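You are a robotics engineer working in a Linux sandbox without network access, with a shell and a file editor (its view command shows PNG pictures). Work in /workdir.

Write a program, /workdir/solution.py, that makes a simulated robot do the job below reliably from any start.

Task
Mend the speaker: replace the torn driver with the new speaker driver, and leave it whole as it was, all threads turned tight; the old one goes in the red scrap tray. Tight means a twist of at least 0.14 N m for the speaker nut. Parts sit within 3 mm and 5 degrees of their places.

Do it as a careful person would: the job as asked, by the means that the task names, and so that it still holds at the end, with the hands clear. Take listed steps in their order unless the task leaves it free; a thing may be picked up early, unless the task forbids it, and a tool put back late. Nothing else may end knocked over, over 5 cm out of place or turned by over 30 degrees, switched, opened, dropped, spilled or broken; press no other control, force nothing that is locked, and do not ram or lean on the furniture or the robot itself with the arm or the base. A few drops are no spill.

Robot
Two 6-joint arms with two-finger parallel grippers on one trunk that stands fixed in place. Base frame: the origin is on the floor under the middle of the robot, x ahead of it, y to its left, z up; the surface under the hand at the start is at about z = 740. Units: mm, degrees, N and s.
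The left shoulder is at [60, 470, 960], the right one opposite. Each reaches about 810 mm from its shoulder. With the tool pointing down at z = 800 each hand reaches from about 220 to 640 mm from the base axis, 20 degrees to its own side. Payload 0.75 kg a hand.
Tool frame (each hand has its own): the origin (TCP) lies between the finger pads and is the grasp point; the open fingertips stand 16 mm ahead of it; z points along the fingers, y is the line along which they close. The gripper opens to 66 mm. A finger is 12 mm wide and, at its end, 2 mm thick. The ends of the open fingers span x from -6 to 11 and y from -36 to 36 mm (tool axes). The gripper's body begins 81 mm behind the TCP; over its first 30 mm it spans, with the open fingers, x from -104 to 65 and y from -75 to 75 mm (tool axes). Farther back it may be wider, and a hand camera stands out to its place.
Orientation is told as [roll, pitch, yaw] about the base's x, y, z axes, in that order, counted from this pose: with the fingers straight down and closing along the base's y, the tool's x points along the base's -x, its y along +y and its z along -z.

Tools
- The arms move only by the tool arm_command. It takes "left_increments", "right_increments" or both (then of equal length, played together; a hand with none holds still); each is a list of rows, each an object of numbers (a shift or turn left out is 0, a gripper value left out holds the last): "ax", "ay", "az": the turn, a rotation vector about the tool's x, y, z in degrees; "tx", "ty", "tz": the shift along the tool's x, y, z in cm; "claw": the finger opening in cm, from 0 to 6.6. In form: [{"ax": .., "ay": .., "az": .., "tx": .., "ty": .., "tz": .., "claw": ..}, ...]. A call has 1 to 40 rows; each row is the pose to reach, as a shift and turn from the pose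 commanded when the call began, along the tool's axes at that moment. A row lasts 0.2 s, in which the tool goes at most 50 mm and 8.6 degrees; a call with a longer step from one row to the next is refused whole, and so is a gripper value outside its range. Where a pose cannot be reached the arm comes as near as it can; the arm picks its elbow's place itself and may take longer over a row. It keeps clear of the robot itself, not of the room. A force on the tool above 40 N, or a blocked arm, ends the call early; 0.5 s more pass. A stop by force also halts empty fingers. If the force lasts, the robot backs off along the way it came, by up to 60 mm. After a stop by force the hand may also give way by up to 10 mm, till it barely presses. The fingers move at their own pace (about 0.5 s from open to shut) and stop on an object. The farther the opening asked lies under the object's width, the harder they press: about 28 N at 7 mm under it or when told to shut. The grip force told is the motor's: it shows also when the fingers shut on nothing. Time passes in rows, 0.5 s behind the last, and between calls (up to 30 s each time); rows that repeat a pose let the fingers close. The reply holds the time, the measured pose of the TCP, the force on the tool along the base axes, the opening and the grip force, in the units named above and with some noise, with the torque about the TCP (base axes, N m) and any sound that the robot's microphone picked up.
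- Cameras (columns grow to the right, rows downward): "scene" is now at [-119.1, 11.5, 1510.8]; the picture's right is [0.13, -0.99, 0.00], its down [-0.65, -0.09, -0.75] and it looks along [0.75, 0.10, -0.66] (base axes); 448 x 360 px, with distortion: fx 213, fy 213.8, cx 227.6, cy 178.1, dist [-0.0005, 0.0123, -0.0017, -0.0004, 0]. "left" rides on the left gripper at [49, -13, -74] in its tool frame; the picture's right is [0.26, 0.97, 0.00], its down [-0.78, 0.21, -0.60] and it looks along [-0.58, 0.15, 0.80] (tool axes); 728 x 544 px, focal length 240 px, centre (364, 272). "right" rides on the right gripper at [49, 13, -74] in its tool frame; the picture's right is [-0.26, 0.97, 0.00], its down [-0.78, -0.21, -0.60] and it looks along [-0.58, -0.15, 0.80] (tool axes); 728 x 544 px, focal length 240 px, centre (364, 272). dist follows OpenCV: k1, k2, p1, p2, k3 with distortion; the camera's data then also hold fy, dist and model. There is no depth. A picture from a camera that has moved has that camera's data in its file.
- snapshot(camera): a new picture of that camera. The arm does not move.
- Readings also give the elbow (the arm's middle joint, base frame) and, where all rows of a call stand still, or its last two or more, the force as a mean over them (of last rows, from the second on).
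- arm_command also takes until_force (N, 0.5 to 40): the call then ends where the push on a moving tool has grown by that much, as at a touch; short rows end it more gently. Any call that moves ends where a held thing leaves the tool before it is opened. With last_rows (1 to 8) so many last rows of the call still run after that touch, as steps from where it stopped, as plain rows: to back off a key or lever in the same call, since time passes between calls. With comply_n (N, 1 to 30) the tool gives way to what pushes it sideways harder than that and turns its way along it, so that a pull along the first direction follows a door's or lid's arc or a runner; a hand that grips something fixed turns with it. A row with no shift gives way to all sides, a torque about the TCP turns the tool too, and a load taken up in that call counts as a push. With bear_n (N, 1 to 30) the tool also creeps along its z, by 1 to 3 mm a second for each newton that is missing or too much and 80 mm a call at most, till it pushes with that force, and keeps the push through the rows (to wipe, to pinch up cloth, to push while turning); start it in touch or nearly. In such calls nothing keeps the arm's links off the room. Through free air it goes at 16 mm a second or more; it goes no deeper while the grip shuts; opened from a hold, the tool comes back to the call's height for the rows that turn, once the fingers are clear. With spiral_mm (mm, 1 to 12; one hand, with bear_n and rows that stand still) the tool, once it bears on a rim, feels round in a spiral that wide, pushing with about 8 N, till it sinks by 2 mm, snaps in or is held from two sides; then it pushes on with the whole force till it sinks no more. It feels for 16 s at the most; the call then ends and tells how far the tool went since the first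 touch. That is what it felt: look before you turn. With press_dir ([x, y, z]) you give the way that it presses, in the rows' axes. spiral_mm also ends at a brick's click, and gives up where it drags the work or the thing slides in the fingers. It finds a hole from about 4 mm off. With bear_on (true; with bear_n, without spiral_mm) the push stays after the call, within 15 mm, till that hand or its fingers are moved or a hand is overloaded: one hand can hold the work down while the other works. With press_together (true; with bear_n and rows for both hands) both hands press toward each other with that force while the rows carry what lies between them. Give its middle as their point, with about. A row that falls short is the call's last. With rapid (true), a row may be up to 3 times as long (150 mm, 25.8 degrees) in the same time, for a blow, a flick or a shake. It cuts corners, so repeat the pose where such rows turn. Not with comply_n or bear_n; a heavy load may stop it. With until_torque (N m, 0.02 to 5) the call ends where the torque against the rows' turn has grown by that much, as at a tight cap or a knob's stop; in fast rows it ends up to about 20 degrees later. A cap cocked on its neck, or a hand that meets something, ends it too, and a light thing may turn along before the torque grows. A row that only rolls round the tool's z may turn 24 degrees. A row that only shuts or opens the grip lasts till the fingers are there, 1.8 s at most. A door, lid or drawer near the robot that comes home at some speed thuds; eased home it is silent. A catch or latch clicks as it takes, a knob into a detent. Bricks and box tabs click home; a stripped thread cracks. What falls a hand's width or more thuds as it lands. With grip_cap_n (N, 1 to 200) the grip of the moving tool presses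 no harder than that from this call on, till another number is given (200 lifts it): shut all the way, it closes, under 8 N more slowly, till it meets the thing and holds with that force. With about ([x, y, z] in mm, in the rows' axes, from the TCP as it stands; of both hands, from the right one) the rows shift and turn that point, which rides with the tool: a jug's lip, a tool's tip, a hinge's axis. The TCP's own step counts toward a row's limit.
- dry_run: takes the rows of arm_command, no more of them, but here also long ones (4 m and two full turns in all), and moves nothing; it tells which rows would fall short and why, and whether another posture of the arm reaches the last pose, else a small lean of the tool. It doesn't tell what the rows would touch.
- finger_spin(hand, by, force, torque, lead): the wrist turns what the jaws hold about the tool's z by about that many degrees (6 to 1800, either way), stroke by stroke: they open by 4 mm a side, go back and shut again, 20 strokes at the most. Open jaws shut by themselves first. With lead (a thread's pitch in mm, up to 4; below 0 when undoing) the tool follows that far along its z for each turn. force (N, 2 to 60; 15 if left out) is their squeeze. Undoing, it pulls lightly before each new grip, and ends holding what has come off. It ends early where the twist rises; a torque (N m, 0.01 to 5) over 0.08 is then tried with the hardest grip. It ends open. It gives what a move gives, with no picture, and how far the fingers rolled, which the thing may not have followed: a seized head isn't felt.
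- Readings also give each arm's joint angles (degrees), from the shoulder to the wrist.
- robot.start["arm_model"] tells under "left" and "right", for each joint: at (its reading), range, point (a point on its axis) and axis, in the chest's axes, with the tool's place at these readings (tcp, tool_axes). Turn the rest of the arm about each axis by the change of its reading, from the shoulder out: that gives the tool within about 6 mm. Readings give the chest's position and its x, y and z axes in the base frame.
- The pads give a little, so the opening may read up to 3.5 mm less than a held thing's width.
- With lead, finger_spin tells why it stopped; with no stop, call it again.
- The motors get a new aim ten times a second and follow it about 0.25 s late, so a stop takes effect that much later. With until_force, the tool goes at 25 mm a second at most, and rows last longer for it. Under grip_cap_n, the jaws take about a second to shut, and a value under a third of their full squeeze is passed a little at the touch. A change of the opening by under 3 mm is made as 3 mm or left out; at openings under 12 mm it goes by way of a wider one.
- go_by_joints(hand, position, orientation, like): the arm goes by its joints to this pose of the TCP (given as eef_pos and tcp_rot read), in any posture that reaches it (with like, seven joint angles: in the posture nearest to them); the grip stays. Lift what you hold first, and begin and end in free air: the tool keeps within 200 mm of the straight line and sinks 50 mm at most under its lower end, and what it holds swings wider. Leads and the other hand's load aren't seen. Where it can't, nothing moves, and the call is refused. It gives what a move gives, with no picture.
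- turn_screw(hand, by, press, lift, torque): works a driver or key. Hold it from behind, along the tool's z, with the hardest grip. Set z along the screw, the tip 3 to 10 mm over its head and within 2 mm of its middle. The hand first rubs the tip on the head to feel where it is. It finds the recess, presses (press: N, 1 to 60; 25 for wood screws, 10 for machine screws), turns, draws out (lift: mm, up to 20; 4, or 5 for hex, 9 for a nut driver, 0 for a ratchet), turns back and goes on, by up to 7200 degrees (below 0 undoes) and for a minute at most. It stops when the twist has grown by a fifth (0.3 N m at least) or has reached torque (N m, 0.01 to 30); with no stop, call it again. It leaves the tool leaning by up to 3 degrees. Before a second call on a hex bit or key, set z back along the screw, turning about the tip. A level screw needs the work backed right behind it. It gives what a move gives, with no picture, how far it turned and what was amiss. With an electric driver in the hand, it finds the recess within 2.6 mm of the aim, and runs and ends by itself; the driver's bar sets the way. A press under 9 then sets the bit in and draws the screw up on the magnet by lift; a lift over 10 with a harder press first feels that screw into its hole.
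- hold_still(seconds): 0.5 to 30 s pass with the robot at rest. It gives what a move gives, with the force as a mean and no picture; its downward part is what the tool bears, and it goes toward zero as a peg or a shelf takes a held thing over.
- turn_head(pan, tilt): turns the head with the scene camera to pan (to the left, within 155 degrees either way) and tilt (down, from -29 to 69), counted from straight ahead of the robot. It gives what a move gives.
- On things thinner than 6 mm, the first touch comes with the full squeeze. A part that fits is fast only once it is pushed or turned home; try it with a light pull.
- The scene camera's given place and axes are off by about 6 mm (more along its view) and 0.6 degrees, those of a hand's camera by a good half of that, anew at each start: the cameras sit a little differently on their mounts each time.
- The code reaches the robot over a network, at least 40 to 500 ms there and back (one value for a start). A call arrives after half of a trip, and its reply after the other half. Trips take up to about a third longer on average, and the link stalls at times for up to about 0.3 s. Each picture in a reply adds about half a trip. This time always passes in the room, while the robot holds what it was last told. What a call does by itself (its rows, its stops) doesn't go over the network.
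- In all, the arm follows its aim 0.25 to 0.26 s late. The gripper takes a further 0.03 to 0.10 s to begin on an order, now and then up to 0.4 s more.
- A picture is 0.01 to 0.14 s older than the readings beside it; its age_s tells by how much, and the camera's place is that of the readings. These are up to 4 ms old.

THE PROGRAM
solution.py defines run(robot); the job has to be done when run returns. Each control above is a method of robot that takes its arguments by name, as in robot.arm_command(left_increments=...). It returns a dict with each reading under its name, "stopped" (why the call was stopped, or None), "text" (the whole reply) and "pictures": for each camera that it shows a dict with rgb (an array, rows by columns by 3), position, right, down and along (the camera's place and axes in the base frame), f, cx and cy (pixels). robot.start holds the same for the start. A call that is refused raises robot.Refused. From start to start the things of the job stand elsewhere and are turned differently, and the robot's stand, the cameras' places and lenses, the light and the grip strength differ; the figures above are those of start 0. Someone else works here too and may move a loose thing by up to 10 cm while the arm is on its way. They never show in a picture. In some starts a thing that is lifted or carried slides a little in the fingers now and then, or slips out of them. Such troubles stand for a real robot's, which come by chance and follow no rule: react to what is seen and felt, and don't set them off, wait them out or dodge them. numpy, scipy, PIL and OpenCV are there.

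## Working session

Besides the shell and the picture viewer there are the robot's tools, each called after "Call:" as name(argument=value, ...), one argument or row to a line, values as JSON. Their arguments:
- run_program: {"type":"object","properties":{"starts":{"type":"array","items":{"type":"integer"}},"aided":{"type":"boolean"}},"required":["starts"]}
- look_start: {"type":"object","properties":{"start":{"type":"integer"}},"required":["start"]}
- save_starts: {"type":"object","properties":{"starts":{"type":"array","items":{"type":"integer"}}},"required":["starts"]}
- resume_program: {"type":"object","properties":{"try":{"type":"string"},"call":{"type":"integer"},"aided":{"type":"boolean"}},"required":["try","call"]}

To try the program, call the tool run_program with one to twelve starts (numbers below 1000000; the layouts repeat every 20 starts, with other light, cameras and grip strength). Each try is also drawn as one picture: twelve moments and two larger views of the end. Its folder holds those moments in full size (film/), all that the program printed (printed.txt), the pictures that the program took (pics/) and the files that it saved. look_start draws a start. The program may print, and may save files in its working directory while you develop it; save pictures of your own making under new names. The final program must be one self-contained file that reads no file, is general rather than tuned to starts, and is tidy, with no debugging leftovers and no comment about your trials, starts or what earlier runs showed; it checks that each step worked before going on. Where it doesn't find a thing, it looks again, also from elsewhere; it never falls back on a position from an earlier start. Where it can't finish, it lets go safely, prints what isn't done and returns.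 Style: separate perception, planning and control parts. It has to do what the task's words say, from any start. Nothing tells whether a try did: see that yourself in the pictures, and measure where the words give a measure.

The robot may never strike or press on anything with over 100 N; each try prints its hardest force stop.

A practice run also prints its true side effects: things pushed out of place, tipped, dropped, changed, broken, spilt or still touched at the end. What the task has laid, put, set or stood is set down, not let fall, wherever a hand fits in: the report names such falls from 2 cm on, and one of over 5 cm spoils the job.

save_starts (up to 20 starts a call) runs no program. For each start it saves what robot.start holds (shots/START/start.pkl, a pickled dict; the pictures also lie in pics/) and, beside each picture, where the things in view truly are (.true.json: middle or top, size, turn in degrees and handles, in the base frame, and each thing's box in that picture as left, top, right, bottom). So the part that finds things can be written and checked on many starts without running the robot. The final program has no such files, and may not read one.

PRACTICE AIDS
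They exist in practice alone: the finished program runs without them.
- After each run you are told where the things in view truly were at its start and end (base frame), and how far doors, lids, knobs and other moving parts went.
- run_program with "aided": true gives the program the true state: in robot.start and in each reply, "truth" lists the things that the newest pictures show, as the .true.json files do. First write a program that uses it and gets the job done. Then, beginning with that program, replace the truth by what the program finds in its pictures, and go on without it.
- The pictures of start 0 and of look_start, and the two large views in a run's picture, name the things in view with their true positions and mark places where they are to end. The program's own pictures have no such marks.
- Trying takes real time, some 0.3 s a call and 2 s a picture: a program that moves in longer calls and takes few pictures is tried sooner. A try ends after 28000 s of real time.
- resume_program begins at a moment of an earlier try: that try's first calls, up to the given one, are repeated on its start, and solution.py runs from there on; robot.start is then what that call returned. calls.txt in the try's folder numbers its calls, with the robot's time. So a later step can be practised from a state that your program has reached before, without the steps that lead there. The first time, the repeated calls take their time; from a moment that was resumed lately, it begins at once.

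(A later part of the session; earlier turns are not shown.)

```bash
cd /workdir && cat src/20_camera.py src/22_parts.py src/23_kit.py
```

```text
# =============================================================================
# Perception: cameras
# =============================================================================

MIRROR = np.array([1.0, -1.0, 1.0])

# Edges of the +y finger in the tool's frame, y counted from half the opening:
# the two ends, a point in the material beside the edge, and the number of samples.
FINGER_EDGES = [
    ((-3.24, 0.64, 9.11), (-21.98, 5.81, -43.19), (3.4, 1.7, -2.9), 16),
    ((6.03, 0.02, 15.89), (0.87, -0.05, 15.76), (3.4, 1.7, -2.9), 4),
    ((8.57, 2.65, 16.30), (18.02, 21.73, -29.45), (3.4, 1.7, -2.9), 16),
    ((14.51, 7.67, -55.75), (1.51, 7.38, -55.85), (1.3, 6.9, -61.9), 6),
    ((9.95, 6.36, -40.62), (7.48, 4.26, -25.70), (21.7, 19.6, -39.0), 8),
    ((15.13, 7.25, -48.15), (10.06, 6.58, -42.74), (21.7, 19.6, -39.0), 4),
    ((-18.02, 7.67, -65.13), (-18.11, 7.61, -59.15), (1.3, 6.9, -61.9), 4),
]
FINGER_PARTS = [
    [(-1, 0, 16), (8.5, 0, 16), (-1, 2.6, 16), (8.5, 2.6, 16), (-23, 6, -45), (15, 6, -45),
     (19, 23, -31), (-23, 27, -45)],
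    [(19, 20, -29), (29, 30, -42), (29, 30, -56), (22, 8, -48), (22, 8, -70), (-23, 6, -43),
     (-23, 6, -80), (-23, 60, -80), (27, 60, -70), (27, 60, -45)],
]


def sample(image, pixels):
    pixels = np.asarray(pixels, np.float32)
    return cv2.remap(image, pixels[..., 0], pixels[..., 1], cv2.INTER_LINEAR, borderMode=cv2.BORDER_REPLICATE)


def peaks(profiles, places):
    """Where each row of profiles is highest, between its samples, and how high."""
    best = np.clip(profiles.argmax(axis=1), 1, len(places) - 2)
    before, top, after = (profiles[np.arange(len(best)), best + k] for k in (-1, 0, 1))
    part = np.clip(0.5 * (before - after) / np.minimum(before - 2 * top + after, -1e-9), -1, 1)
    return places[best] + part * (places[1] - places[0]), top


class Lens:
    """A pinhole camera; its frame has x to the right, y down and z along the view."""

    def __init__(self, picture):
        self.f, self.centre = float(picture["f"]), np.array([picture["cx"], picture["cy"]], float)
        self.size = np.array(picture["rgb"].shape[1::-1])

    def project(self, camera, points):
        seen = camera.local(points)
        return seen[..., :2] / np.maximum(seen[..., 2:], 1.0) * self.f + self.centre

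    def rays(self, camera, pixels):
        flat = (np.asarray(pixels, float) - self.centre) / self.f
        return np.concatenate([flat, np.ones_like(flat[..., :1])], axis=-1) @ camera.R.T

    def on_level(self, camera, pixels, height):
        rays = self.rays(camera, pixels)
        return camera.p + rays * (height - camera.p[2]) / np.minimum(rays[..., 2:], -1e-3)

    def inside(self, pixels, margin=4):
        return ((pixels > margin) & (pixels < self.size - 1 - margin)).all(axis=-1)


def told_pose(picture):
    """The camera's pose as the robot tells it with a picture."""
    u, _, v = np.linalg.svd(np.c_[picture["right"], picture["down"], picture["along"]])
    return Pose(picture["position"], u @ v)


def nominal_mount(side):
    """A hand camera's place in the tool's frame, as designed."""
    sign = -1 if side == "left" else 1
    along = unit([-0.577, -0.153 * sign, 0.8025])
    down = unit(np.cross(along, [-0.256 * sign, 0.9666, 0]))
    return Pose([48.7, 12.9 * sign, -73.8], np.c_[np.cross(down, along), down, along])


def finger_samples(opening):
    """Points on both fingers' edges, the edges' directions and points in the material."""
    rows = [np.r_[np.add(a, share * np.subtract(b, a)), unit(np.subtract(b, a)), solid]
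            for a, b, solid, count in FINGER_EDGES for share in np.linspace(0, 1, count)]
    rows = np.array(rows).reshape(-1, 3, 3) + np.array([[0, 1, 0], [0, 0, 0], [0, 1, 0]]) * opening / 2
    return np.vstack([rows, rows * MIRROR]).transpose(1, 0, 2)


def finger_solids(opening):
    return [Solid((np.array(part) + [0, opening / 2, 0]) * flip, 1.0)
            for part in FINGER_PARTS for flip in (1, MIRROR)]


def fit_mount(side, picture, opening):
    """Finds a hand camera's true place from the fingers in its picture; also the share of edges found."""
    lens, nominal = Lens(picture), nominal_mount(side)
    image = cv2.GaussianBlur(picture["rgb"].max(axis=2).astype(np.float32), (0, 0), 0.7)
    points, directions, solid = finger_samples(opening)
    spread = np.array([5, 5, 5, 0.5, 0.5, 0.5])
    change = np.zeros(6)
    for reach in (40, 25, 14, 8, 4):
        mount = nominal.moved(change)
        pixels = lens.project(mount, points)
        normals = unit(lens.project(mount, points + 0.01 * directions) - pixels)[:, ::-1] * [-1, 1]
        normals *= np.sign(((pixels - lens.project(mount, solid)) * normals).sum(axis=1))[:, None]
        places = np.arange(-reach - 2, reach + 2.01, 0.5)
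        profiles = sample(image, pixels[:, None] + places[:, None] * normals[:, None])
        shifts, steps = peaks((profiles[:, 4:] - profiles[:, :-4]) * (profiles[:, :-4] < 110), places[2:-2])
        found = (steps > 14) & lens.inside(pixels)
        targets = pixels + shifts[:, None] * normals

        def misses(x):
            gaps = ((lens.project(nominal.moved(x), points) - targets) * normals).sum(axis=1)
            return np.r_[gaps[found], 0.5 * x / spread]

        change = least_squares(misses, change, loss="cauchy", f_scale=max(reach / 4, 0.5)).x
    return nominal.moved(change), float((np.abs(misses(change)[:-6]) < 1.0).sum() / len(points))


# =============================================================================
# Perception: what the parts look like
# =============================================================================

TABLE, BOARD = 740.0, 750.0
TRAY_FLOOR = 4.0
SEAM = 46.0              # heights over the speaker's foot: where the grille meets the body,
DECK = 51.0              # the deck with the wells,
PLATE_SEAT = 61.0        # the underside of the clamp plate,
NUT_SEAT = 70.0          # its top,
STUD_TOP = 79.0          # and the tips of the studs
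GRILLE_HEIGHT, PLATE_HEIGHT, DRIVER_HEIGHT, NUT_HEIGHT = 42.0, 9.0, 26.0, 12.0
DRIVER_SEAT = PLATE_SEAT - DRIVER_HEIGHT
WELL_X, STUD_X = 27.0, 70.0

SOLID, TEAL, BRIGHT, BRASS, BROWN, RED = range(6)


class Outline:
    """Points on a part's edges, in its own frame (origin under its middle, x along it).

    Each edge parts a high from a low region of one colour layer; high and low lead from the
    edge into them, at most by depth. An edge counts only where its wall faces the camera.
    """

    FIELDS = ("points", "tangents", "high", "low", "wall", "depth", "layer")

    def __init__(self, *fields):
        for name, values in zip(self.FIELDS, fields):
            setattr(self, name, values)

    def __add__(self, other):
        return Outline(*(np.concatenate([getattr(self, n), getattr(other, n)]) for n in self.FIELDS))

    def __getitem__(self, chosen):
        return Outline(*(getattr(self, n)[chosen] for n in self.FIELDS))

    def __len__(self):
        return len(self.points)

    def at(self, x, z):
        moved = self[:]
        moved.points = self.points + [x, 0, z]
        return moved

    def faces(self, eye):
        """Which edges show from these eye positions, given in the part's frame."""
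        towards = unit(np.asarray(eye)[..., None, :] - self.points)
        from_above = (towards[..., 2] > 0.12) | (self.high[:, 2] != 0)
        return from_above & (((towards * self.wall).sum(axis=-1) > 0.06) | ~self.wall.any(axis=1))


def edge(kind, layer, z, radius, half_x=None, half_y=None, depth=8.0):
    """A level edge round a circle or a rounded rectangle.

    Kinds: "face" bounds a top, "hole" an opening in it, "far" a top where it stands out against
    the background, "foot" and "brim" the lower and upper end of a wall's colour.
    """
    straight = np.array([(half_x or radius) - radius, (half_y or radius) - radius])
    per_corner = int(np.clip(radius / 2, 3, 9))
    points, normals = [], []
    for quarter, corner in enumerate(([1, 1], [-1, 1], [-1, -1], [1, -1])):
        for angle in np.radians(90 * (quarter + (np.arange(per_corner) + 0.5) / per_corner)):
            normals.append([np.cos(angle), np.sin(angle)])
            points.append(straight * corner + radius * np.array(normals[-1]))
    for axis, spacing in ((0, 3.0), (1, 7.0)):
        length = straight[1 - axis]
        for sign in (1, -1):
            for along in np.linspace(-length, length, int(2 * length / spacing)):
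                normals.append(np.roll([sign, 0], axis))
                points.append(np.roll([sign * (straight[axis] + radius), along], axis))
    count = len(points)
    out, up = np.c_[normals, np.zeros(count)], np.tile(UP, (count, 1))
    high, low, wall = {"face": (-out, out, 0 * out), "hole": (out, -out, 0 * out), "far": (-out, out, -out),
                       "foot": (up, out, out), "brim": (-up, up, out)}[kind]
    return Outline(np.c_[points, np.full(count, z)], np.cross(UP, out), high, low, wall,
                   np.full(count, depth), np.full(count, layer))


def ends(outline):
    return outline[np.abs(outline.tangents[:, 1]) > 0.5]


def sides(outline):
    return outline[np.abs(outline.tangents[:, 1]) <= 0.5]


CASE = (6.0, 90.0, 27.8)
GRILLE = edge("far", SOLID, GRILLE_HEIGHT - 1, *CASE, depth=20) + edge("foot", SOLID, 0, *CASE, depth=20)
PLATE_TOP = (edge("face", BRIGHT, PLATE_HEIGHT, 5.8, 83.0, 23.0)
             + edge("hole", BRIGHT, PLATE_HEIGHT, 15.8, depth=5).at(WELL_X, 0)
             + edge("hole", BRIGHT, PLATE_HEIGHT, 15.8, depth=5).at(-WELL_X, 0))
PLATE = PLATE_TOP + edge("far", SOLID, PLATE_HEIGHT, 5.8, 83.0, 23.0) + edge("foot", SOLID, 0, 5.8, 83.0, 23.0)
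NUT = (edge("far", BRASS, NUT_HEIGHT - 0.5, 11.0, depth=6) + edge("foot", BRASS, 0.8, 11.0, depth=6)
       + edge("hole", BRIGHT, NUT_HEIGHT - 1.0, 3.0, depth=3))
CONE = edge("hole", BRIGHT, DRIVER_HEIGHT - 0.8, 16.2, depth=2) + edge("face", BRIGHT, DRIVER_HEIGHT - 1.9, 5.1, depth=4)
DRIVER = CONE + edge("far", SOLID, DRIVER_HEIGHT - 0.6, 20.0, depth=10)
TORN_TOP = edge("hole", BROWN, DRIVER_HEIGHT - 0.8, 16.2, depth=2) + edge("far", BROWN, DRIVER_HEIGHT - 0.4, 20.0, depth=2)
TORN = TORN_TOP + edge("foot", BROWN, 16.3, 20.0, depth=2)
TRAY = edge("far", RED, 20.0, 8.0, 45.0, 50.0, depth=20) + edge("foot", RED, 0, 8.0, 45.0, 50.0, depth=15)

FOOT = edge("foot", TEAL, 0, *CASE, depth=20)
CLOSED = FOOT + edge("brim", TEAL, SEAM, *CASE, depth=20) + edge("far", SOLID, SEAM + GRILLE_HEIGHT - 1, *CASE, depth=20)
NEAR_END = ends(edge("brim", TEAL, SEAM, 4.0, 87.3, 25.0, depth=6))
PLATED = FOOT + NEAR_END + PLATE_TOP.at(0, PLATE_SEAT)
BARE = (FOOT + NEAR_END + sides(edge("far", SOLID, SEAM, 6.0, 89.5, 27.3, depth=20))
        + ends(edge("far", SOLID, DECK - 0.7, 4.0, 87.3, 25.0, depth=20)))
WELL = edge("face", TEAL, DECK - 0.5, 14.2, depth=6)


class Thing:
    """A thing of the job: its looks, its size, how it is gripped and where it is."""

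    def __init__(self, name, outline, size, tip_z=0.0, weight=0.0, seat=None):
        self.name, self.outline, self.weight = name, outline, weight
        self.tip_z = tip_z                          # how far over its foot the fingertips hold it
        self.half, self.height = np.array(size[:2]) / 2, size[2]
        self.width, self.round = size[1], size[0] == size[1]
        self.solid = (Solid.drum(self.half[0], 0, self.height, 1.0) if self.round
                      else Solid.box(*self.half, 0, self.height, 1.0))
        self.pose = None                            # where it stands; None while it is unseen, held or seated
        self.seat = seat and Pose(seat)             # its place in the speaker's frame
        self.seated = seat is not None
        self.proud = 0.0                            # how far over that place it stands


class Kit:
    """The things of the job, and which of them sit in the speaker."""

    def __init__(self):
        self.speaker = Thing("speaker", CLOSED, (180, 56, SEAM + GRILLE_HEIGHT), 33.0, 7.5)
        self.grille = Thing("grille", GRILLE, (180, 56, GRILLE_HEIGHT), 10.0, 1.0, (0, 0, SEAM))
        self.plate = Thing("clamp plate", PLATE, (166, 46, PLATE_HEIGHT), 1.5, 0.5, (0, 0, PLATE_SEAT))
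        self.nuts = [Thing("nut", NUT, (22, 22, NUT_HEIGHT), 2.0, 0.2, (x, 0, NUT_SEAT)) for x in (-STUD_X, STUD_X)]
        self.torn = Thing("torn driver", TORN, (40, 40, DRIVER_HEIGHT), 17.5, 0.5)
        self.spare = Thing("new driver", DRIVER, (40, 40, DRIVER_HEIGHT), 17.5, 0.5)
        self.tray = Thing("scrap tray", TRAY, (90, 100, 20.0))
        self.things = [self.speaker, self.grille, self.plate, *self.nuts, self.torn, self.spare, self.tray]

    def where(self, thing):
        return self.speaker.pose @ thing.seat.raised(thing.proud) if thing.seated else thing.pose

    def standing(self, *but):
        return [thing for thing in self.things if thing.pose is not None and thing not in but]

    def screens(self, *but):
        return [(thing.solid, thing.pose) for thing in self.standing(*but)]

    def set_well(self, x):
        """Notes which well holds the torn driver."""
        self.torn.seat = self.spare.seat = Pose((x, 0, DRIVER_SEAT))
        self.set_seated(self.torn, True)

    def set_seated(self, thing, seated):
        """Notes that a part has gone into the speaker or come out, which changes the speaker's looks."""
        thing.seated, thing.pose = seated, None
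        self.speaker.outline = CLOSED if self.grille.seated else PLATED if self.plate.seated else BARE
        if self.speaker.outline is BARE and self.torn.seat:
            x = self.torn.seat.p[0]
            well = (TORN_TOP.at(x, DRIVER_SEAT) if self.torn.seated
                    else CONE.at(x, DRIVER_SEAT) if self.spare.seated else WELL.at(x, 0))
            self.speaker.outline = BARE + CONE.at(-x, DRIVER_SEAT) + well
```

```bash
cd /workdir && cat src/24_fit.py src/26_survey.py src/28_sight.py
```

```text
# =============================================================================
# Perception: finding a part in a picture
# =============================================================================

BOARD_COLOUR = np.array([120.0, 155.0, 134.0])


def ramp(values, low, high):
    return np.clip((values - low) / (high - low), 0, 1)


def board_colour(rgb):
    """The green board's colour in this picture, or None if too little of it shows."""
    pixels = rgb[::4, ::4].reshape(-1, 3) + 1.0
    u, v = np.log(pixels[:, 1] / pixels[:, 0]), np.log(pixels[:, 2] / pixels[:, 1])
    green = pixels[(u - v > 0.2) & (u > 0.08) & (u < 0.7) & (v < 0.08) & (pixels[:, 1] > 45)]
    if len(green) < 120:
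        return None
    return np.median(green / green[:, 1:2], axis=0) * np.percentile(green[:, 1], 65)


def colour_layers(rgb, board):
    """How much each pixel looks like each of the parts' materials."""
    level = np.log(rgb * (BOARD_COLOUR / board).astype(np.float32) + 4)
    u, v = level[..., 1] - level[..., 0], level[..., 2] - level[..., 1]
    lit = ramp(level.max(axis=2), 2.9, 3.4)
    return np.dstack([
        ramp(np.hypot(u - 0.25, v + 0.14), 0.08, 0.24),
        ramp(u, 0.3, 0.6) * ramp(v, -0.17, -0.05) * lit,
        1.6 * level.mean(axis=2),
        ramp(-v, 0.3, 0.8) * ramp(u, -0.7, -0.5) * lit,
        ramp(-u, 0.1, 0.4) * ramp(-v, 0.1, 0.35) * lit,
        ramp(-u, 0.4, 0.8) * ramp(v, -0.45, -0.25) * lit]).astype(np.float32)


class View:
    """One picture, with the camera's pose and the solids that ride with the camera, posed in its frame."""

    def __init__(self, picture, camera, board, screens=()):
        self.lens, self.camera, self.screens = Lens(picture), camera, list(screens)
        rgb = picture["rgb"]
        if "dist" in picture:
            given = np.array([[picture["f"], 0, picture["cx"]], [0, picture["fy"], picture["cy"]], [0, 0, 1]])
            wanted = np.array([[picture["f"], 0, picture["cx"]], [0, picture["f"], picture["cy"]], [0, 0, 1]])
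            rgb = cv2.undistort(rgb, given, np.array(picture["dist"], float), None, wanted)
        self.rgb = cv2.GaussianBlur(rgb.astype(np.float32), (0, 0), 0.8)
        self.light = cv2.GaussianBlur(rgb.astype(np.float32) ** 2.2, (0, 0), 0.8)
        self.layers = colour_layers(self.rgb, board)

    def project(self, points):
        return self.lens.project(self.camera, points)

    def shows(self, points, screens=()):
        """Which of these points lie in the picture with nothing before them."""
        seen = self.lens.inside(self.project(points)) & (self.camera.local(points)[:, 2] > 15)
        for solid, pose in [(solid, self.camera @ pose) for solid, pose in self.screens] + list(screens):
            seen &= ~solid.hides(pose, self.camera.p, points)
        return seen

    def layer_at(self, points, layer):
        """A colour layer's values at these points; NaN outside the picture."""
        pixels = self.project(points)
        index = np.clip(np.rint(pixels).astype(int), 0, self.lens.size - 1)
        return np.where(self.lens.inside(pixels, 0), self.layers[index[..., 1], index[..., 0], layer], np.nan)

    def clear(self, points):
        """A quick test for many points: does the sight to the table there pass the fingers?"""
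        if not hasattr(self, "open_sight"):
            grid = np.dstack(np.meshgrid(*(np.arange(4, n + 8, 8) for n in self.lens.size)))
            far = 130 * self.lens.rays(Pose(), grid.reshape(-1, 2))
            hidden = [solid.hides(pose, np.zeros(3), far) for solid, pose in self.screens]
            self.open_sight = ~np.any(hidden + [np.zeros(len(far), bool)], axis=0).reshape(grid.shape[:2])
        index = np.clip(self.project(points).astype(int), 0, self.lens.size - 1) // 8
        return self.open_sight[index[..., 1], index[..., 0]]


class Match:
    """An outline laid on a picture: its pose, how many edge points showed and which share of them fit.

    What the edges alone say about a step s from that pose: they cost s.weight.s - 2 pull.s.
    """

    def __init__(self, pose, count=0, share=0.0, weight=None, pull=None):
        self.pose, self.count, self.share, self.weight, self.pull = pose, count, share, weight, pull

    @property
    def merit(self):
        return self.share * self.count / (self.count + 6)


def rough_scores(view, outline, pose, steps, reach):
    """How well the outline suits the colours when the pose is moved by each of the steps."""
    axes = Rotation.from_rotvec(steps[:, 3:], degrees=True).as_matrix() @ pose.R
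    origins = pose.p + steps[:, :3]
    high, low = (np.einsum("kij,nj->kni", axes, points, optimize=True) + origins[:, None] for points in (
        outline.points + outline.high * np.minimum(outline.depth, reach)[:, None],
        outline.points + outline.low * reach))
    contrast = np.clip(view.layer_at(high, outline.layer) - view.layer_at(low, outline.layer), -1, 1)
    seen = outline.faces(np.einsum("kji,kj->ki", axes, view.camera.p - origins))
    seen &= np.isfinite(contrast) & view.clear(low)
    return np.where(seen, contrast, 0).sum(axis=1) / (seen.sum(axis=1) + 0.12 * len(outline))


def rough_poses(view, outline, pose, spread, keep=3):
    """The likeliest few poses within a covariance, by drawing many and breeding the best."""
    rng = np.random.default_rng(0)
    outline = outline[::max(1, len(outline) // 90)]
    values, vectors = np.linalg.eigh(spread)
    root = vectors * np.sqrt(np.maximum(values, 0))
    size = np.abs(outline.points).max()
    effect = np.linalg.norm(root * np.repeat([1, np.radians(size)], 3)[:, None], axis=0) + 1e-9
    pixel = np.linalg.norm(pose.p - view.camera.p) / view.lens.f
    reach = float(np.clip(effect.max(), 2.0, max(min(outline.depth.max(), 12.0), 2 * pixel)))
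    draws = rng.normal(size=(int(np.clip(300 * effect.max() / reach, 300, 6000)), 6)) * 1.4
    draws[0] = 0
    while True:
        scores = rough_scores(view, outline, pose, draws @ root.T, reach) - 0.004 * (draws ** 2).sum(axis=1)
        best = []
        for draw in draws[np.argsort(-scores)[:200]]:
            if all(np.abs((draw - other) * effect).max() > reach for other in best):
                best.append(draw)
        if reach <= max(2.0, 1.5 * pixel):
            return [pose.moved(root @ draw) for draw in best[:keep]]
        parents = np.repeat(best[:12], 70, axis=0)
        draws = np.vstack([best[:12], parents + rng.normal(size=parents.shape) * np.minimum(0.6 * reach / effect, 0.7)])
        reach *= 0.65


def edge_shifts(view, outline, pose, reach, screens):
    """Looks across each visible edge point: the points, their normals in the picture,
    how far off the edge lies along these and whether there is one."""
    outline = outline[outline.faces(pose.local(view.camera.p))]
    outline = outline[view.shows(pose.apply(outline.points), screens)]
    if len(outline) == 0:
        return np.zeros((0, 3)), np.zeros((0, 2)), np.zeros(0), np.zeros(0, bool)
    pixels, along, inward, outward = (view.project(pose.apply(outline.points + 0.1 * way))
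                                      for way in (0, outline.tangents, outline.high, outline.low))
    along = unit(along - pixels)
    normals = along[:, ::-1] * [-1, 1]
    normals *= np.sign(((outward - inward) * normals).sum(axis=1))[:, None]

    def across(image, places):
        spots = pixels[:, None] + places[..., None] * normals[:, None]
        return sum(sample(image, spots + k * along[:, None]) for k in (-1, 0, 1)) / 3

    places = np.arange(-reach - 2, reach + 2.01, 0.5)
    layers = np.concatenate([across(view.layers[..., k:k + 3].copy(), places) for k in (0, 3)], axis=2)
    profiles = layers[np.arange(len(outline)), :, outline.layer]
    falls = np.minimum(profiles[:, :-6] - profiles[:, 6:], 1.2) * (1 - 0.3 * (places[3:-3] / reach) ** 2)
    shifts, strength = peaks(falls, places[3:-3])
    near = np.arange(-2.5, 2.6, 0.5)
    colours = across(view.light, shifts[:, None] + near)
    extra, _ = peaks(np.linalg.norm(colours[:, 4:] - colours[:, :-4], axis=2), near[2:-2])
    return pose.apply(outline.points), normals, shifts + extra, strength > 0.16


def refine(view, outline, pose, prior, spread, screens):
    """Draws a pose onto the edges in the picture."""
    stiffness = np.linalg.inv(spread + 1e-4 * np.eye(6))
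    for reach in (7, 5, 3, 2.5, 2.5):
        points, normals, shifts, found = edge_shifts(view, outline, pose, reach, screens)
        if found.sum() < 6:
            return Match(pose)
        pixels = view.project(points)
        ways = list(np.eye(3)) + [np.radians(np.cross(axis, points - pose.p)) for axis in np.eye(3)]
        slopes = np.array([((view.project(points + 0.01 * way) - pixels) * normals).sum(axis=1) for way in ways]).T * 100
        trust = found * min(1.0, 40 / found.sum()) / 0.4 ** 2
        step = np.zeros(6)
        for scale in np.array([3.0, 1.5, 1.0, 1.0]) * reach / 5:
            weights = trust / (1 + ((slopes @ step - shifts) / scale) ** 2)
            weight, pull = slopes.T @ (slopes * weights[:, None]), slopes.T @ (weights * shifts)
            step = np.linalg.solve(weight + stiffness, pull - stiffness @ prior.step_to(pose))
        pose = pose.moved(step)
    fitting = found & (np.abs(slopes @ step - shifts) < 1.0)
    return Match(pose, len(points), float(fitting.mean()), weight, pull - weight @ step)


def find(view, outline, pose, spread, screens=()):
    """The best match of an outline near a pose. The spread is a covariance of steps, or six
    standard deviations; screens are the solids, with their poses, that may hide some of it."""
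    spread = np.diag(np.square(spread)) if np.ndim(spread) == 1 else spread
    matches = [refine(view, outline, start, pose, spread, screens)
               for start in [pose] + rough_poses(view, outline, pose, spread)]
    return max(matches, key=lambda match: match.merit)


def sweep(view, thing, centre, radius, screens, keep=5):
    """The likeliest few places for a thing that stands level with centre, within radius of it."""
    outline = thing.outline[::max(1, len(thing.outline) // 50)]
    reach = min(0.45 * thing.half[1], 13.0)
    line = np.arange(-radius, radius + 1, 1.2 * reach)
    shifts = np.array([(x, y, 0.0) for x in line for y in line if np.hypot(x, y) <= radius])
    shifts = shifts[view.shows(centre.p + shifts + UP * thing.height, screens)]
    yaws = [0.0] if thing.round else np.arange(-90.0, 90.0, 10.0)
    steps = np.array([np.r_[shift, 0, 0, yaw] for yaw in yaws for shift in shifts]).reshape(-1, 6)
    scores = np.concatenate([rough_scores(view, outline, centre, steps[k:k + 3000], reach)
                             for k in range(0, len(steps), 3000)] or [[]])
    best = []
    for step in steps[np.argsort(-scores)[:400]]:
        if all(np.linalg.norm(step[:2] - other[:2]) > 1.5 * thing.half[1] for other in best):
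            best.append(step)
    return [centre.moved(step) for step in best[:keep]]


# =============================================================================
# Perception: keeping track of the things and of the arms' misreading
# =============================================================================

MISREADING = np.array([1.5, 1.5, 2.0, 3.0, 3.0, 2.5])    # of each joint, in degrees
DRIFT = np.array([0.012, 0.015, 0.015, 0.02, 0.02, 0.015])  # its change over a degree of travel
LEVEL = [0, 1, 5]                                        # the steps open to a thing that stands
FIT_ERROR = np.array([0.25, 0.25, 0.6, 0.4, 0.4, 0.1])   # of a match, at the thing's top


class Survey:
    """A Kalman filter over each joint's misreading and each standing thing's x, y and yaw.

    Things stand level on known heights, so each look at one also tells how the arm is misread.
    """

    def __init__(self, hands, things):
        self.hands, self.things = hands, things
        self.slots = {hand: 6 * k + np.arange(6) for k, hand in enumerate(hands)}
        self.slots.update({thing: 6 * len(hands) + 3 * k + np.arange(3) for k, thing in enumerate(things)})
        self.doubt = np.diag(np.r_[np.tile(MISREADING ** 2, len(hands)), np.zeros(3 * len(things))])
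        self.postures = {hand: hand.q.copy() for hand in hands}

    def follow(self, hand):
        """Allows for the misreading having changed with the posture."""
        travel = np.abs(hand.q - self.postures[hand])
        travel[1:5] += 0.5 * travel[1:5].max()
        slot = self.slots[hand]
        self.doubt[slot, slot] += DRIFT ** 2 * travel
        self.postures[hand] = hand.q.copy()

    def carried(self, hand, point):
        """The step that each degree of misreading gives to a point that rides with the hand."""
        tool, jacobian = hand.chain.forward(hand.q + hand.offset)
        jacobian[:3] += np.radians(np.cross(jacobian[3:].T, point - tool.p).T)
        slopes = np.zeros((6, len(self.doubt)))
        slopes[:, self.slots[hand]] = jacobian
        return slopes

    def apparent(self, hand, thing):
        """How each unknown moves the thing as the hand's camera sees it."""
        slopes = -self.carried(hand, thing.pose.p)
        slopes[LEVEL, self.slots[thing]] = 1.0
        return slopes

    def spread(self, hand, thing):
        """The covariance of the step from where the camera should see the thing to where it does."""
        slopes, errors = self.apparent(hand, thing), np.diag(FIT_ERROR)
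        errors[:3, 3:] = np.radians(np.cross(errors[3:, 3:], -0.8 * thing.height * UP).T)
        return slopes @ self.doubt @ slopes.T + errors @ errors.T

    def place(self, thing, pose, error, hand=None):
        """Starts a thing afresh at a pose, which may have been told by a hand."""
        thing.pose = Pose.level(pose.p, pose.yaw)
        change = np.eye(len(self.doubt))
        change[self.slots[thing]] = self.carried(hand, pose.p)[LEVEL] if hand else 0.0
        self.doubt = change @ self.doubt @ change.T
        self.loosen(thing, error)

    def face(self, thing, yaw):
        """Of a long thing's two like ends, counts as its front the one that points nearer to yaw."""
        thing.pose = Pose.level(thing.pose.p, yaw + wrap(thing.pose.yaw - yaw, 180.0))

    def loosen(self, thing, error):
        """Allows for the thing having shifted by about error mm, and turned to match."""
        slot = self.slots[thing]
        self.doubt[slot, slot] += np.square([error, error, 0.0 if thing.round else min(0.7 * error, 20.0)])

    def learn(self, hand, thing, match):
        """Takes in a match from the picture that this hand has just taken."""
        seen = hand.pose.inverse() @ match.pose
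        total = np.zeros(len(self.doubt))
        for _ in range(3):
            slopes = self.apparent(hand, thing)
            step = thing.pose.step_to(hand.pose @ seen) + slopes @ total
            gain = self.doubt @ slopes.T @ np.linalg.inv(np.eye(6) + match.weight @ self.spread(hand, thing))
            change = gain @ (match.weight @ step + match.pull) - total
            self.shift(change)
            total += change
        self.doubt -= gain @ match.weight @ slopes @ self.doubt
        self.doubt = (self.doubt + self.doubt.T) / 2

    def shift(self, change):
        for hand in self.hands:
            hand.offset = hand.offset + change[self.slots[hand]]
        for thing in self.things:
            if thing.pose is not None:
                x, y, yaw = change[self.slots[thing]]
                thing.pose = thing.pose.moved(np.array([x, y, 0, 0, 0, yaw]))


# =============================================================================
# Perception: looking
# =============================================================================

FAIR, SURE = 0.5, 0.72      # merits of a match: enough where a thing is expected, and anywhere
REGION = Pose((450.0, 0.0, 0.0))


class Sight:
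    """Takes pictures and keeps the survey up to date with them."""

    def __init__(self, robot, survey, kit):
        self.robot, self.survey, self.kit = robot, survey, kit
        self.mounts = {hand: fit_mount(hand.side, robot.start["pictures"][hand.side], hand.opening)
                       for hand in survey.hands}
        self.boards = {}

    def picture(self, camera):
        reply = self.robot.snapshot(camera=camera)
        picture = reply["pictures"][camera]
        board = board_colour(picture["rgb"])
        if board is not None:
            self.boards[camera] = board
        return reply, picture, self.boards.get(camera, BOARD_COLOUR)

    def overview(self):
        """A view of the scene camera."""
        _, picture, board = self.picture("scene")
        return View(picture, told_pose(picture), board)

    def spot(self, view, thing, level):
        """Looks for a thing in a view of the scene camera, and enters its rough place."""
        screens = self.kit.screens(thing)
        matches = [find(view, thing.outline, pose, [7, 7, 1, 0.3, 0.3, 0 if thing.round else 6], screens)
                   for pose in sweep(view, thing, REGION.raised(level).spun(90), 520, screens)]
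        best = max(matches, key=lambda match: match.merit, default=Match(None))
        note("SPOT", thing.name, [(m.pose.p[:2].round(), round(m.pose.yaw), m.count, round(m.share, 2)) for m in matches])  # DBG
        if best.merit >= FAIR:
            self.survey.place(thing, Pose.level([*best.pose.p[:2], level], best.pose.yaw), 20.0)
        return best.merit >= FAIR

    def view(self, hand):
        """A view of a hand's camera."""
        reply, picture, board = self.picture(hand.side)
        hand.absorb_picture(picture)
        self.survey.follow(hand)
        if self.mounts[hand][1] < 0.7 and hand.held is None:
            self.mounts[hand] = max(self.mounts[hand], fit_mount(hand.side, picture, hand.opening), key=lambda fit: fit[1])
        mount = self.mounts[hand][0]
        view = View(picture, hand.pose @ mount, board, [(solid, mount.inverse()) for solid in finger_solids(hand.opening)])
        view.raw = (picture, hand.q.copy(), reply.get("truth"))  # DBG
        return view

    def in_sight(self, hand, view, thing):
        """Poses the view by what is known now; returns what may hide the thing in it."""
        view.camera = hand.pose @ self.mounts[hand][0]
        held = [(hand.held.solid, hand.pose @ hand.hold)] if hand.held else []
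        return self.kit.screens(thing) + held

    def observe(self, hand, view, thing, radius=130.0):
        """Looks for a standing thing where it should be, then round about; tells whether it was found."""
        screens, spread = self.in_sight(hand, view, thing), self.survey.spread(hand, thing)
        match = find(view, thing.outline, thing.pose, spread, screens)
        if match.merit < SURE and radius:
            wider = spread + np.diag(np.square([8, 8, 0, 0, 0, 0 if thing.round else 6]))
            others = [find(view, thing.outline, pose, wider, screens)
                      for pose in sweep(view, thing, thing.pose, radius, screens)]
            match = max([match] + [other for other in others if other.merit > max(SURE, match.merit + 0.1)],
                        key=lambda one: one.merit)
        step = thing.pose.step_to(match.pose)
        surprise = step @ np.linalg.solve(spread, step)
        show(view, hand, thing, thing.outline, match, screens, f"step {step.round(1)} surprise {surprise:.0f}")  # DBG
        if match.merit < FAIR:
            return False
        if surprise > 40:
            self.survey.place(thing, Pose.level([*match.pose.p[:2], thing.pose.p[2]], match.pose.yaw), 20.0, hand)
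        self.survey.learn(hand, thing, match)
        verify(view, hand, thing)  # DBG
        return True

    def look(self, hand, thing, radius=130.0):
        return self.observe(hand, self.view(hand), thing, radius)

    def inspect(self, hand, view):
        """Finds how the held thing lies in the fingers; tells whether it was found."""
        view.camera = self.mounts[hand][0]
        best = Match(hand.hold)
        for spread in ([1.2, 0.3, 1.2, 0.7, 1.5, 0.7], [6, 0.5, 6, 1.5, 10, 1.5]):
            match = find(view, hand.held.outline, hand.hold, spread)
            best = match if match.merit > best.merit + 0.08 else best
            if best.merit > SURE:
                break
        show(view, hand, hand.held, hand.held.outline, best, (), f"held {hand.hold.step_to(best.pose).round(1)}")  # DBG
        if best.merit >= FAIR:
            hand.hold = best.pose
        return best.merit >= FAIR

    def part_error(self, hand, view, part):
        """How far a seated part lies from its seat: a step in the speaker's axes; None if it does not show."""
        screens = self.in_sight(hand, view, self.kit.speaker)
        seat = self.kit.where(part)
        outline = part.outline[part.outline.layer != SOLID] if part is not self.kit.grille else part.outline
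        match = find(view, outline, seat, [2.5, 2.5, 6, 3, 3, 0 if part.round else 2], screens)
        error = (seat.step_to(match.pose).reshape(2, 3) @ seat.R).ravel()
        show(view, hand, part, outline, match, screens, f"part {error.round(1)}")  # DBG
        return error if match.merit >= FAIR else None

    def torn_well(self, hand, view):
        """Along the open speaker, where the torn driver sits; None if neither well shows it."""
        self.in_sight(hand, view, self.kit.speaker)
        merits = {x: find(view, TORN_TOP.at(x, DRIVER_SEAT), self.kit.speaker.pose, [2, 2, 1, 0.5, 0.5, 1]).merit
                  for x in (-WELL_X, WELL_X)}
        note("WELLS", merits)  # DBG
        best = max(merits, key=merits.get)
        return best if merits[best] > max(FAIR, merits[-best] + 0.2) else None
```

```bash
cd /workdir && cat src/30_plan.py; cat dev/sub.py dev/sees.py; ls dev runs
```

```text
# =============================================================================
# Planning: where things go
# =============================================================================

WORK_PLACE = (355.0, 95.0)      # both hands reach the speaker here
RELAY_PLACE = (330.0, 20.0)     # and small parts about here
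CELL = 5.0


class Bench:
    """Where there is room on the board, from a view of the scene camera."""

    def __init__(self, view, kit):
        self.kit = kit
        x, y = np.meshgrid(np.arange(200, 680, CELL), np.arange(-330, 600, CELL), indexing="ij")
        self.cells = np.dstack([x, y, np.full(x.shape, BOARD)])
        green = cv2.medianBlur(np.uint8(view.layer_at(self.cells, SOLID) < 0.5), 5)
        _, labels, stats, _ = cv2.connectedComponentsWithStats(green)
        if len(stats) < 2:
            raise Trouble("the work board was not found")
        green = labels == 1 + stats[1:, cv2.CC_STAT_AREA].argmax()
        board = cv2.fillConvexPoly(np.zeros(x.shape, np.uint8), cv2.convexHull(np.argwhere(green)[:, ::-1].astype(np.int32)), 1)
        hidden = ~view.shows(self.cells.reshape(-1, 3), kit.screens(kit.tray)).reshape(x.shape)
        free = cv2.morphologyEx(np.uint8(green | hidden), cv2.MORPH_CLOSE, np.ones((15, 15), np.uint8)) & board
        self.free = free & np.roll(free, -6, axis=0)    # keeps off what stands at the back

    def covered(self, footprints):
        """The cells under any of these things at these poses."""
        cover = np.zeros(self.free.shape, bool)
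        for thing, pose in footprints:
            cover |= (np.abs(pose.local(self.cells)[..., :2]) <= thing.half + CELL / 2).all(axis=2)
        return np.uint8(cover)

    def place(self, thing, near, usable, footprints=(), yaws=(90.0, 0.0), margin=22.0):
        """The free place for a thing that is nearest to a point and passes a test, or None."""
        cover = self.covered([(other, other.pose) for other in self.kit.standing(thing)] + list(footprints))
        places = []
        for rank, yaw in enumerate(yaws):
            half = thing.half[::-1] if yaw else thing.half
            on_board, in_the_way = (np.ones(2 * np.ceil((half + extra) / CELL).astype(int) + 1, np.uint8) for extra in (3, margin))
            fits = cv2.erode(self.free, on_board, borderValue=0) > cv2.dilate(cover, in_the_way)
            places += [(np.linalg.norm(point[:2] - near) + 40 * rank, yaw, *point) for point in self.cells[::2, ::2][fits[::2, ::2]]]
        poses = (Pose.level(point, yaw) for _, yaw, *point in sorted(places))
        return next((pose for pose in poses if usable(pose)), None)

    def work_place(self):
        """Where the speaker is opened: on the board, near the place that both hands reach."""
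        fits = cv2.erode(self.free, np.ones((15, 39), np.uint8), borderValue=0) > 0
        if not fits.any():
            raise Trouble("there is no room on the work board")
        return Pose.level(min(self.cells[fits], key=lambda point: np.linalg.norm(point[:2] - WORK_PLACE)), 90.0)


def touches(thing, footprints, margin=10.0):
    """Does a round thing stand within margin of any of these things at these poses?"""
    return any(other.solid.gaps(pose, thing.pose.p + UP) < thing.half[0] + margin for other, pose in footprints)


def work_footprints(kit, work):
    """What has to be clear for opening the speaker: its place and the lane of the hand that holds it down."""
    return [(kit.speaker, work @ Pose((x, y, 0))) for x, y in ((5, -17), (5, 17), (-85, -17), (-85, 17))]


def skyline(kit, start, end):
    """The height of what stands near the way between two points."""
    way = np.linspace(start, end, 20)
    tops = [thing.pose.p[2] + thing.height for thing in kit.standing()
            if thing.solid.gaps(thing.pose, way * [1, 1, 0] + UP * (thing.pose.p[2] + 1)).min() < 130]
    return max(tops + [BOARD])


# =============================================================================
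# Planning: how things are gripped
# =============================================================================

OPEN = 66.0
FINGERTIP = 16.0    # how far ahead of the TCP the fingers end
BODY_POINTS = np.array([(x, y, -81) for x in np.linspace(-104, 65, 8) for y in np.linspace(-75, 75, 7)]
                       + [(x, y, -68) for x in (35, 62) for y in (-25, 0, 25)])


def grip_pose(thing, spin=0.0, lean=0.0):
    """The tool's pose in the frame of a thing that it grips."""
    return tool_pose(UP * thing.tip_z, spin, lean) @ Pose((-12 * np.sin(np.radians(lean)), 0, -FINGERTIP))


def opening_for(thing):
    return min(OPEN, thing.width + 16.0)


def finger_points(opening):
    corners = np.minimum(np.vstack(FINGER_PARTS), 42) + [0, opening / 2, 0]
    points = ((corners[:, None] + corners[None]) / 2).reshape(-1, 3)
    return np.vstack([points, points * MIRROR])


def grip_effort(kit, hand, thing, place, grip):
    """How far the wrist has to roll for a grip on a thing at a place; infinite if it cannot be done."""
    tool = place @ grip
    if max(np.linalg.norm(hand.chain.wrist(tool.raised(rise))) for rise in (0, 70)) > 592:
        return np.inf
    points = tool.apply(np.vstack([BODY_POINTS, finger_points(opening_for(thing))]))
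    obstacles = [other for other in kit.standing(thing, kit.tray) if other.solid.gaps(other.pose, place.p + UP) > 0]
    if (thing.solid.gaps(place, tool.apply(BODY_POINTS)).min() < 3
            or any(other.solid.gaps(other.pose, points).min() < 6 for other in obstacles)):
        return np.inf
    q = hand.chain.posture(tool)
    return abs(q[5]) if hand.chain.slack(q) > 5 and q[4] > 15 else np.inf


class Carry:
    """A plan to take a thing somewhere: the hand, its grip in the thing's frame, the place
    to go to, and by how much more a round thing is turned on the way."""

    def __init__(self, hand, thing, grip, target, spin=0.0):
        self.hand, self.thing, self.grip, self.target, self.spin = hand, thing, grip, target, spin


def plan_carry(kit, hand, thing, target, into_speaker=False):
    """A carry of a thing by this hand to a target, or None.

    On the speaker the hand stands upright, with its camera looking along it.
    """
    source = kit.where(thing)
    spins = range(0, 360, 30) if thing.round else (0, 180)
    leans = (0,) if into_speaker else (0, 15, 25, 33, 42, 50) if thing.round else (0, 10, -10, 20, -20)
    for lean in leans:
        take, give = ({spin: grip_effort(kit, hand, thing, place, grip_pose(thing, spin, lean))
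                       for spin in ((0,) if fixed else spins)}
                      for place, fixed in ((source, thing.seated), (target, into_speaker)))
        effort, first, last = min(((take[a] + give[b], a, b) for a in take for b in give if thing.round or a == b))
        if np.isfinite(effort):
            return Carry(hand, thing, grip_pose(thing, first, lean), target, last - first)
    return None


def can_take(kit, hand, thing, place):
    """Could this hand, standing upright, pick the thing up from that place?"""
    spins = range(0, 360, 45) if thing.round else (0,)
    return any(np.isfinite(grip_effort(kit, hand, thing, place, grip_pose(thing, spin))) for spin in spins)


def can_put(kit, hand, thing, place):
    """Could this hand bring the thing to that place?"""
    if hand.held is thing:
        return np.isfinite(grip_effort(kit, hand, thing, place, hand.hold.inverse()))
    if hand.held or kit.where(thing) is None or np.linalg.norm(place.p - hand.chain.shoulder) > 730:
        return False
    return plan_carry(kit, hand, thing, place) is not None


def plan_handing(bench, hands, thing, taker, near, footprints=()):
    """A hand and a free place for it to put a thing, from where the taker can pick it up; or None."""
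    kit = bench.kit
    for giver in hands:
        if giver.held is thing or kit.where(thing) and can_put(kit, giver, thing, kit.where(thing)):
            place = bench.place(thing, near, lambda pose: can_take(kit, taker, thing, pose)
                                and can_put(kit, giver, thing, pose), footprints)
            if place:
                return giver, place
    return None


def viewpoint(hand, point, rise, spin=0.0):
    """A pose from which a hand's camera has a point in sight, about rise mm under the fingers."""
    way = (point - hand.chain.shoulder) * [1, 1, 0]
    distance = np.linalg.norm(way)
    back = distance - np.clip(distance, 240.0, 500.0)
    heading = np.degrees(np.arctan2(way[1], way[0]))
    return tool_pose(point - back * unit(way) + UP * rise, heading + spin * (back == 0),
                     np.degrees(np.arctan2(back, rise + 75.0)))


def gripped_pose(thing, seen):
    """A thing's pose in the tool's frame once the fingers have centred and squared it."""
    up = unit(seen.R[:, 2] * [1, 0, 1])
    side = unit(np.cross(up, seen.R[:, 0]) if thing.round else seen.R[:, 1] * [0, 1, 0])
    return Pose(seen.p * [1, 0, 1], np.c_[np.cross(side, up), side, up])
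def sub(p,*pairs):
    p='/workdir/src/'+p; s=open(p).read()
    for a,b in zip(pairs[::2],pairs[1::2]):
        assert a in s,(p,a); s=s.replace(a,b)
    open(p,'w').write(s)
def between(p,a,b,new):
    p='/workdir/src/'+p; s=open(p).read()
    i=s.index(a); j=s.index(b,i) if b else len(s)
    open(p,'w').write(s[:i]+new+s[j:])
import sys,glob,cv2,numpy as np
d=sorted(glob.glob('/workdir/runs/'+sys.argv[1]+'*'))[-1];cols=int(sys.argv[2]);sc=float(sys.argv[3]);idx=[]
for a in sys.argv[4:]:
    idx+=list(range(int(a.split('-')[0]),int(a.split('-')[-1])+1))
ims=[cv2.resize(cv2.imread(f'{d}/see{i:03d}.jpg'),None,fx=sc,fy=sc,interpolation=cv2.INTER_AREA) for i in idx if glob.glob(f'{d}/see{i:03d}.jpg')]
while len(ims)%cols: ims.append(ims[0]*0)
cv2.imwrite('/workdir/pics/a.png',np.vstack([np.hstack(ims[i:i+cols]) for i in range(0,len(ims),cols)]))
dev:
base.py
cal.py
cal13.pkl
cal19.pkl
cal4.pkl
calb13.pkl
calb19.pkl
calb4.pkl
col.py
dims.py
e1.py
e2.py
e3.py
e4.py
e5.py
ef.py
env.py
fing.pkl
fing.py
hack.py
lib.py
mont.py
plancheck.py
sees.py
show.py
state12.pkl
sub.py

runs:
002_start1
003_start0
004_start0
005_start0
005_start1
005_start2
006_start1
006_start3
006_start4
006_start6
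006_start9
007_start4
008_start13
008_start19
008_start4
009_start4
010_start12
011_start12
012_start12
013_start12
014_start12
015_start12
016_start12
017_start12
018_start12
019_start12
019_start4
020_start12
021_start12
022_start12
022_start4
022_start9
```

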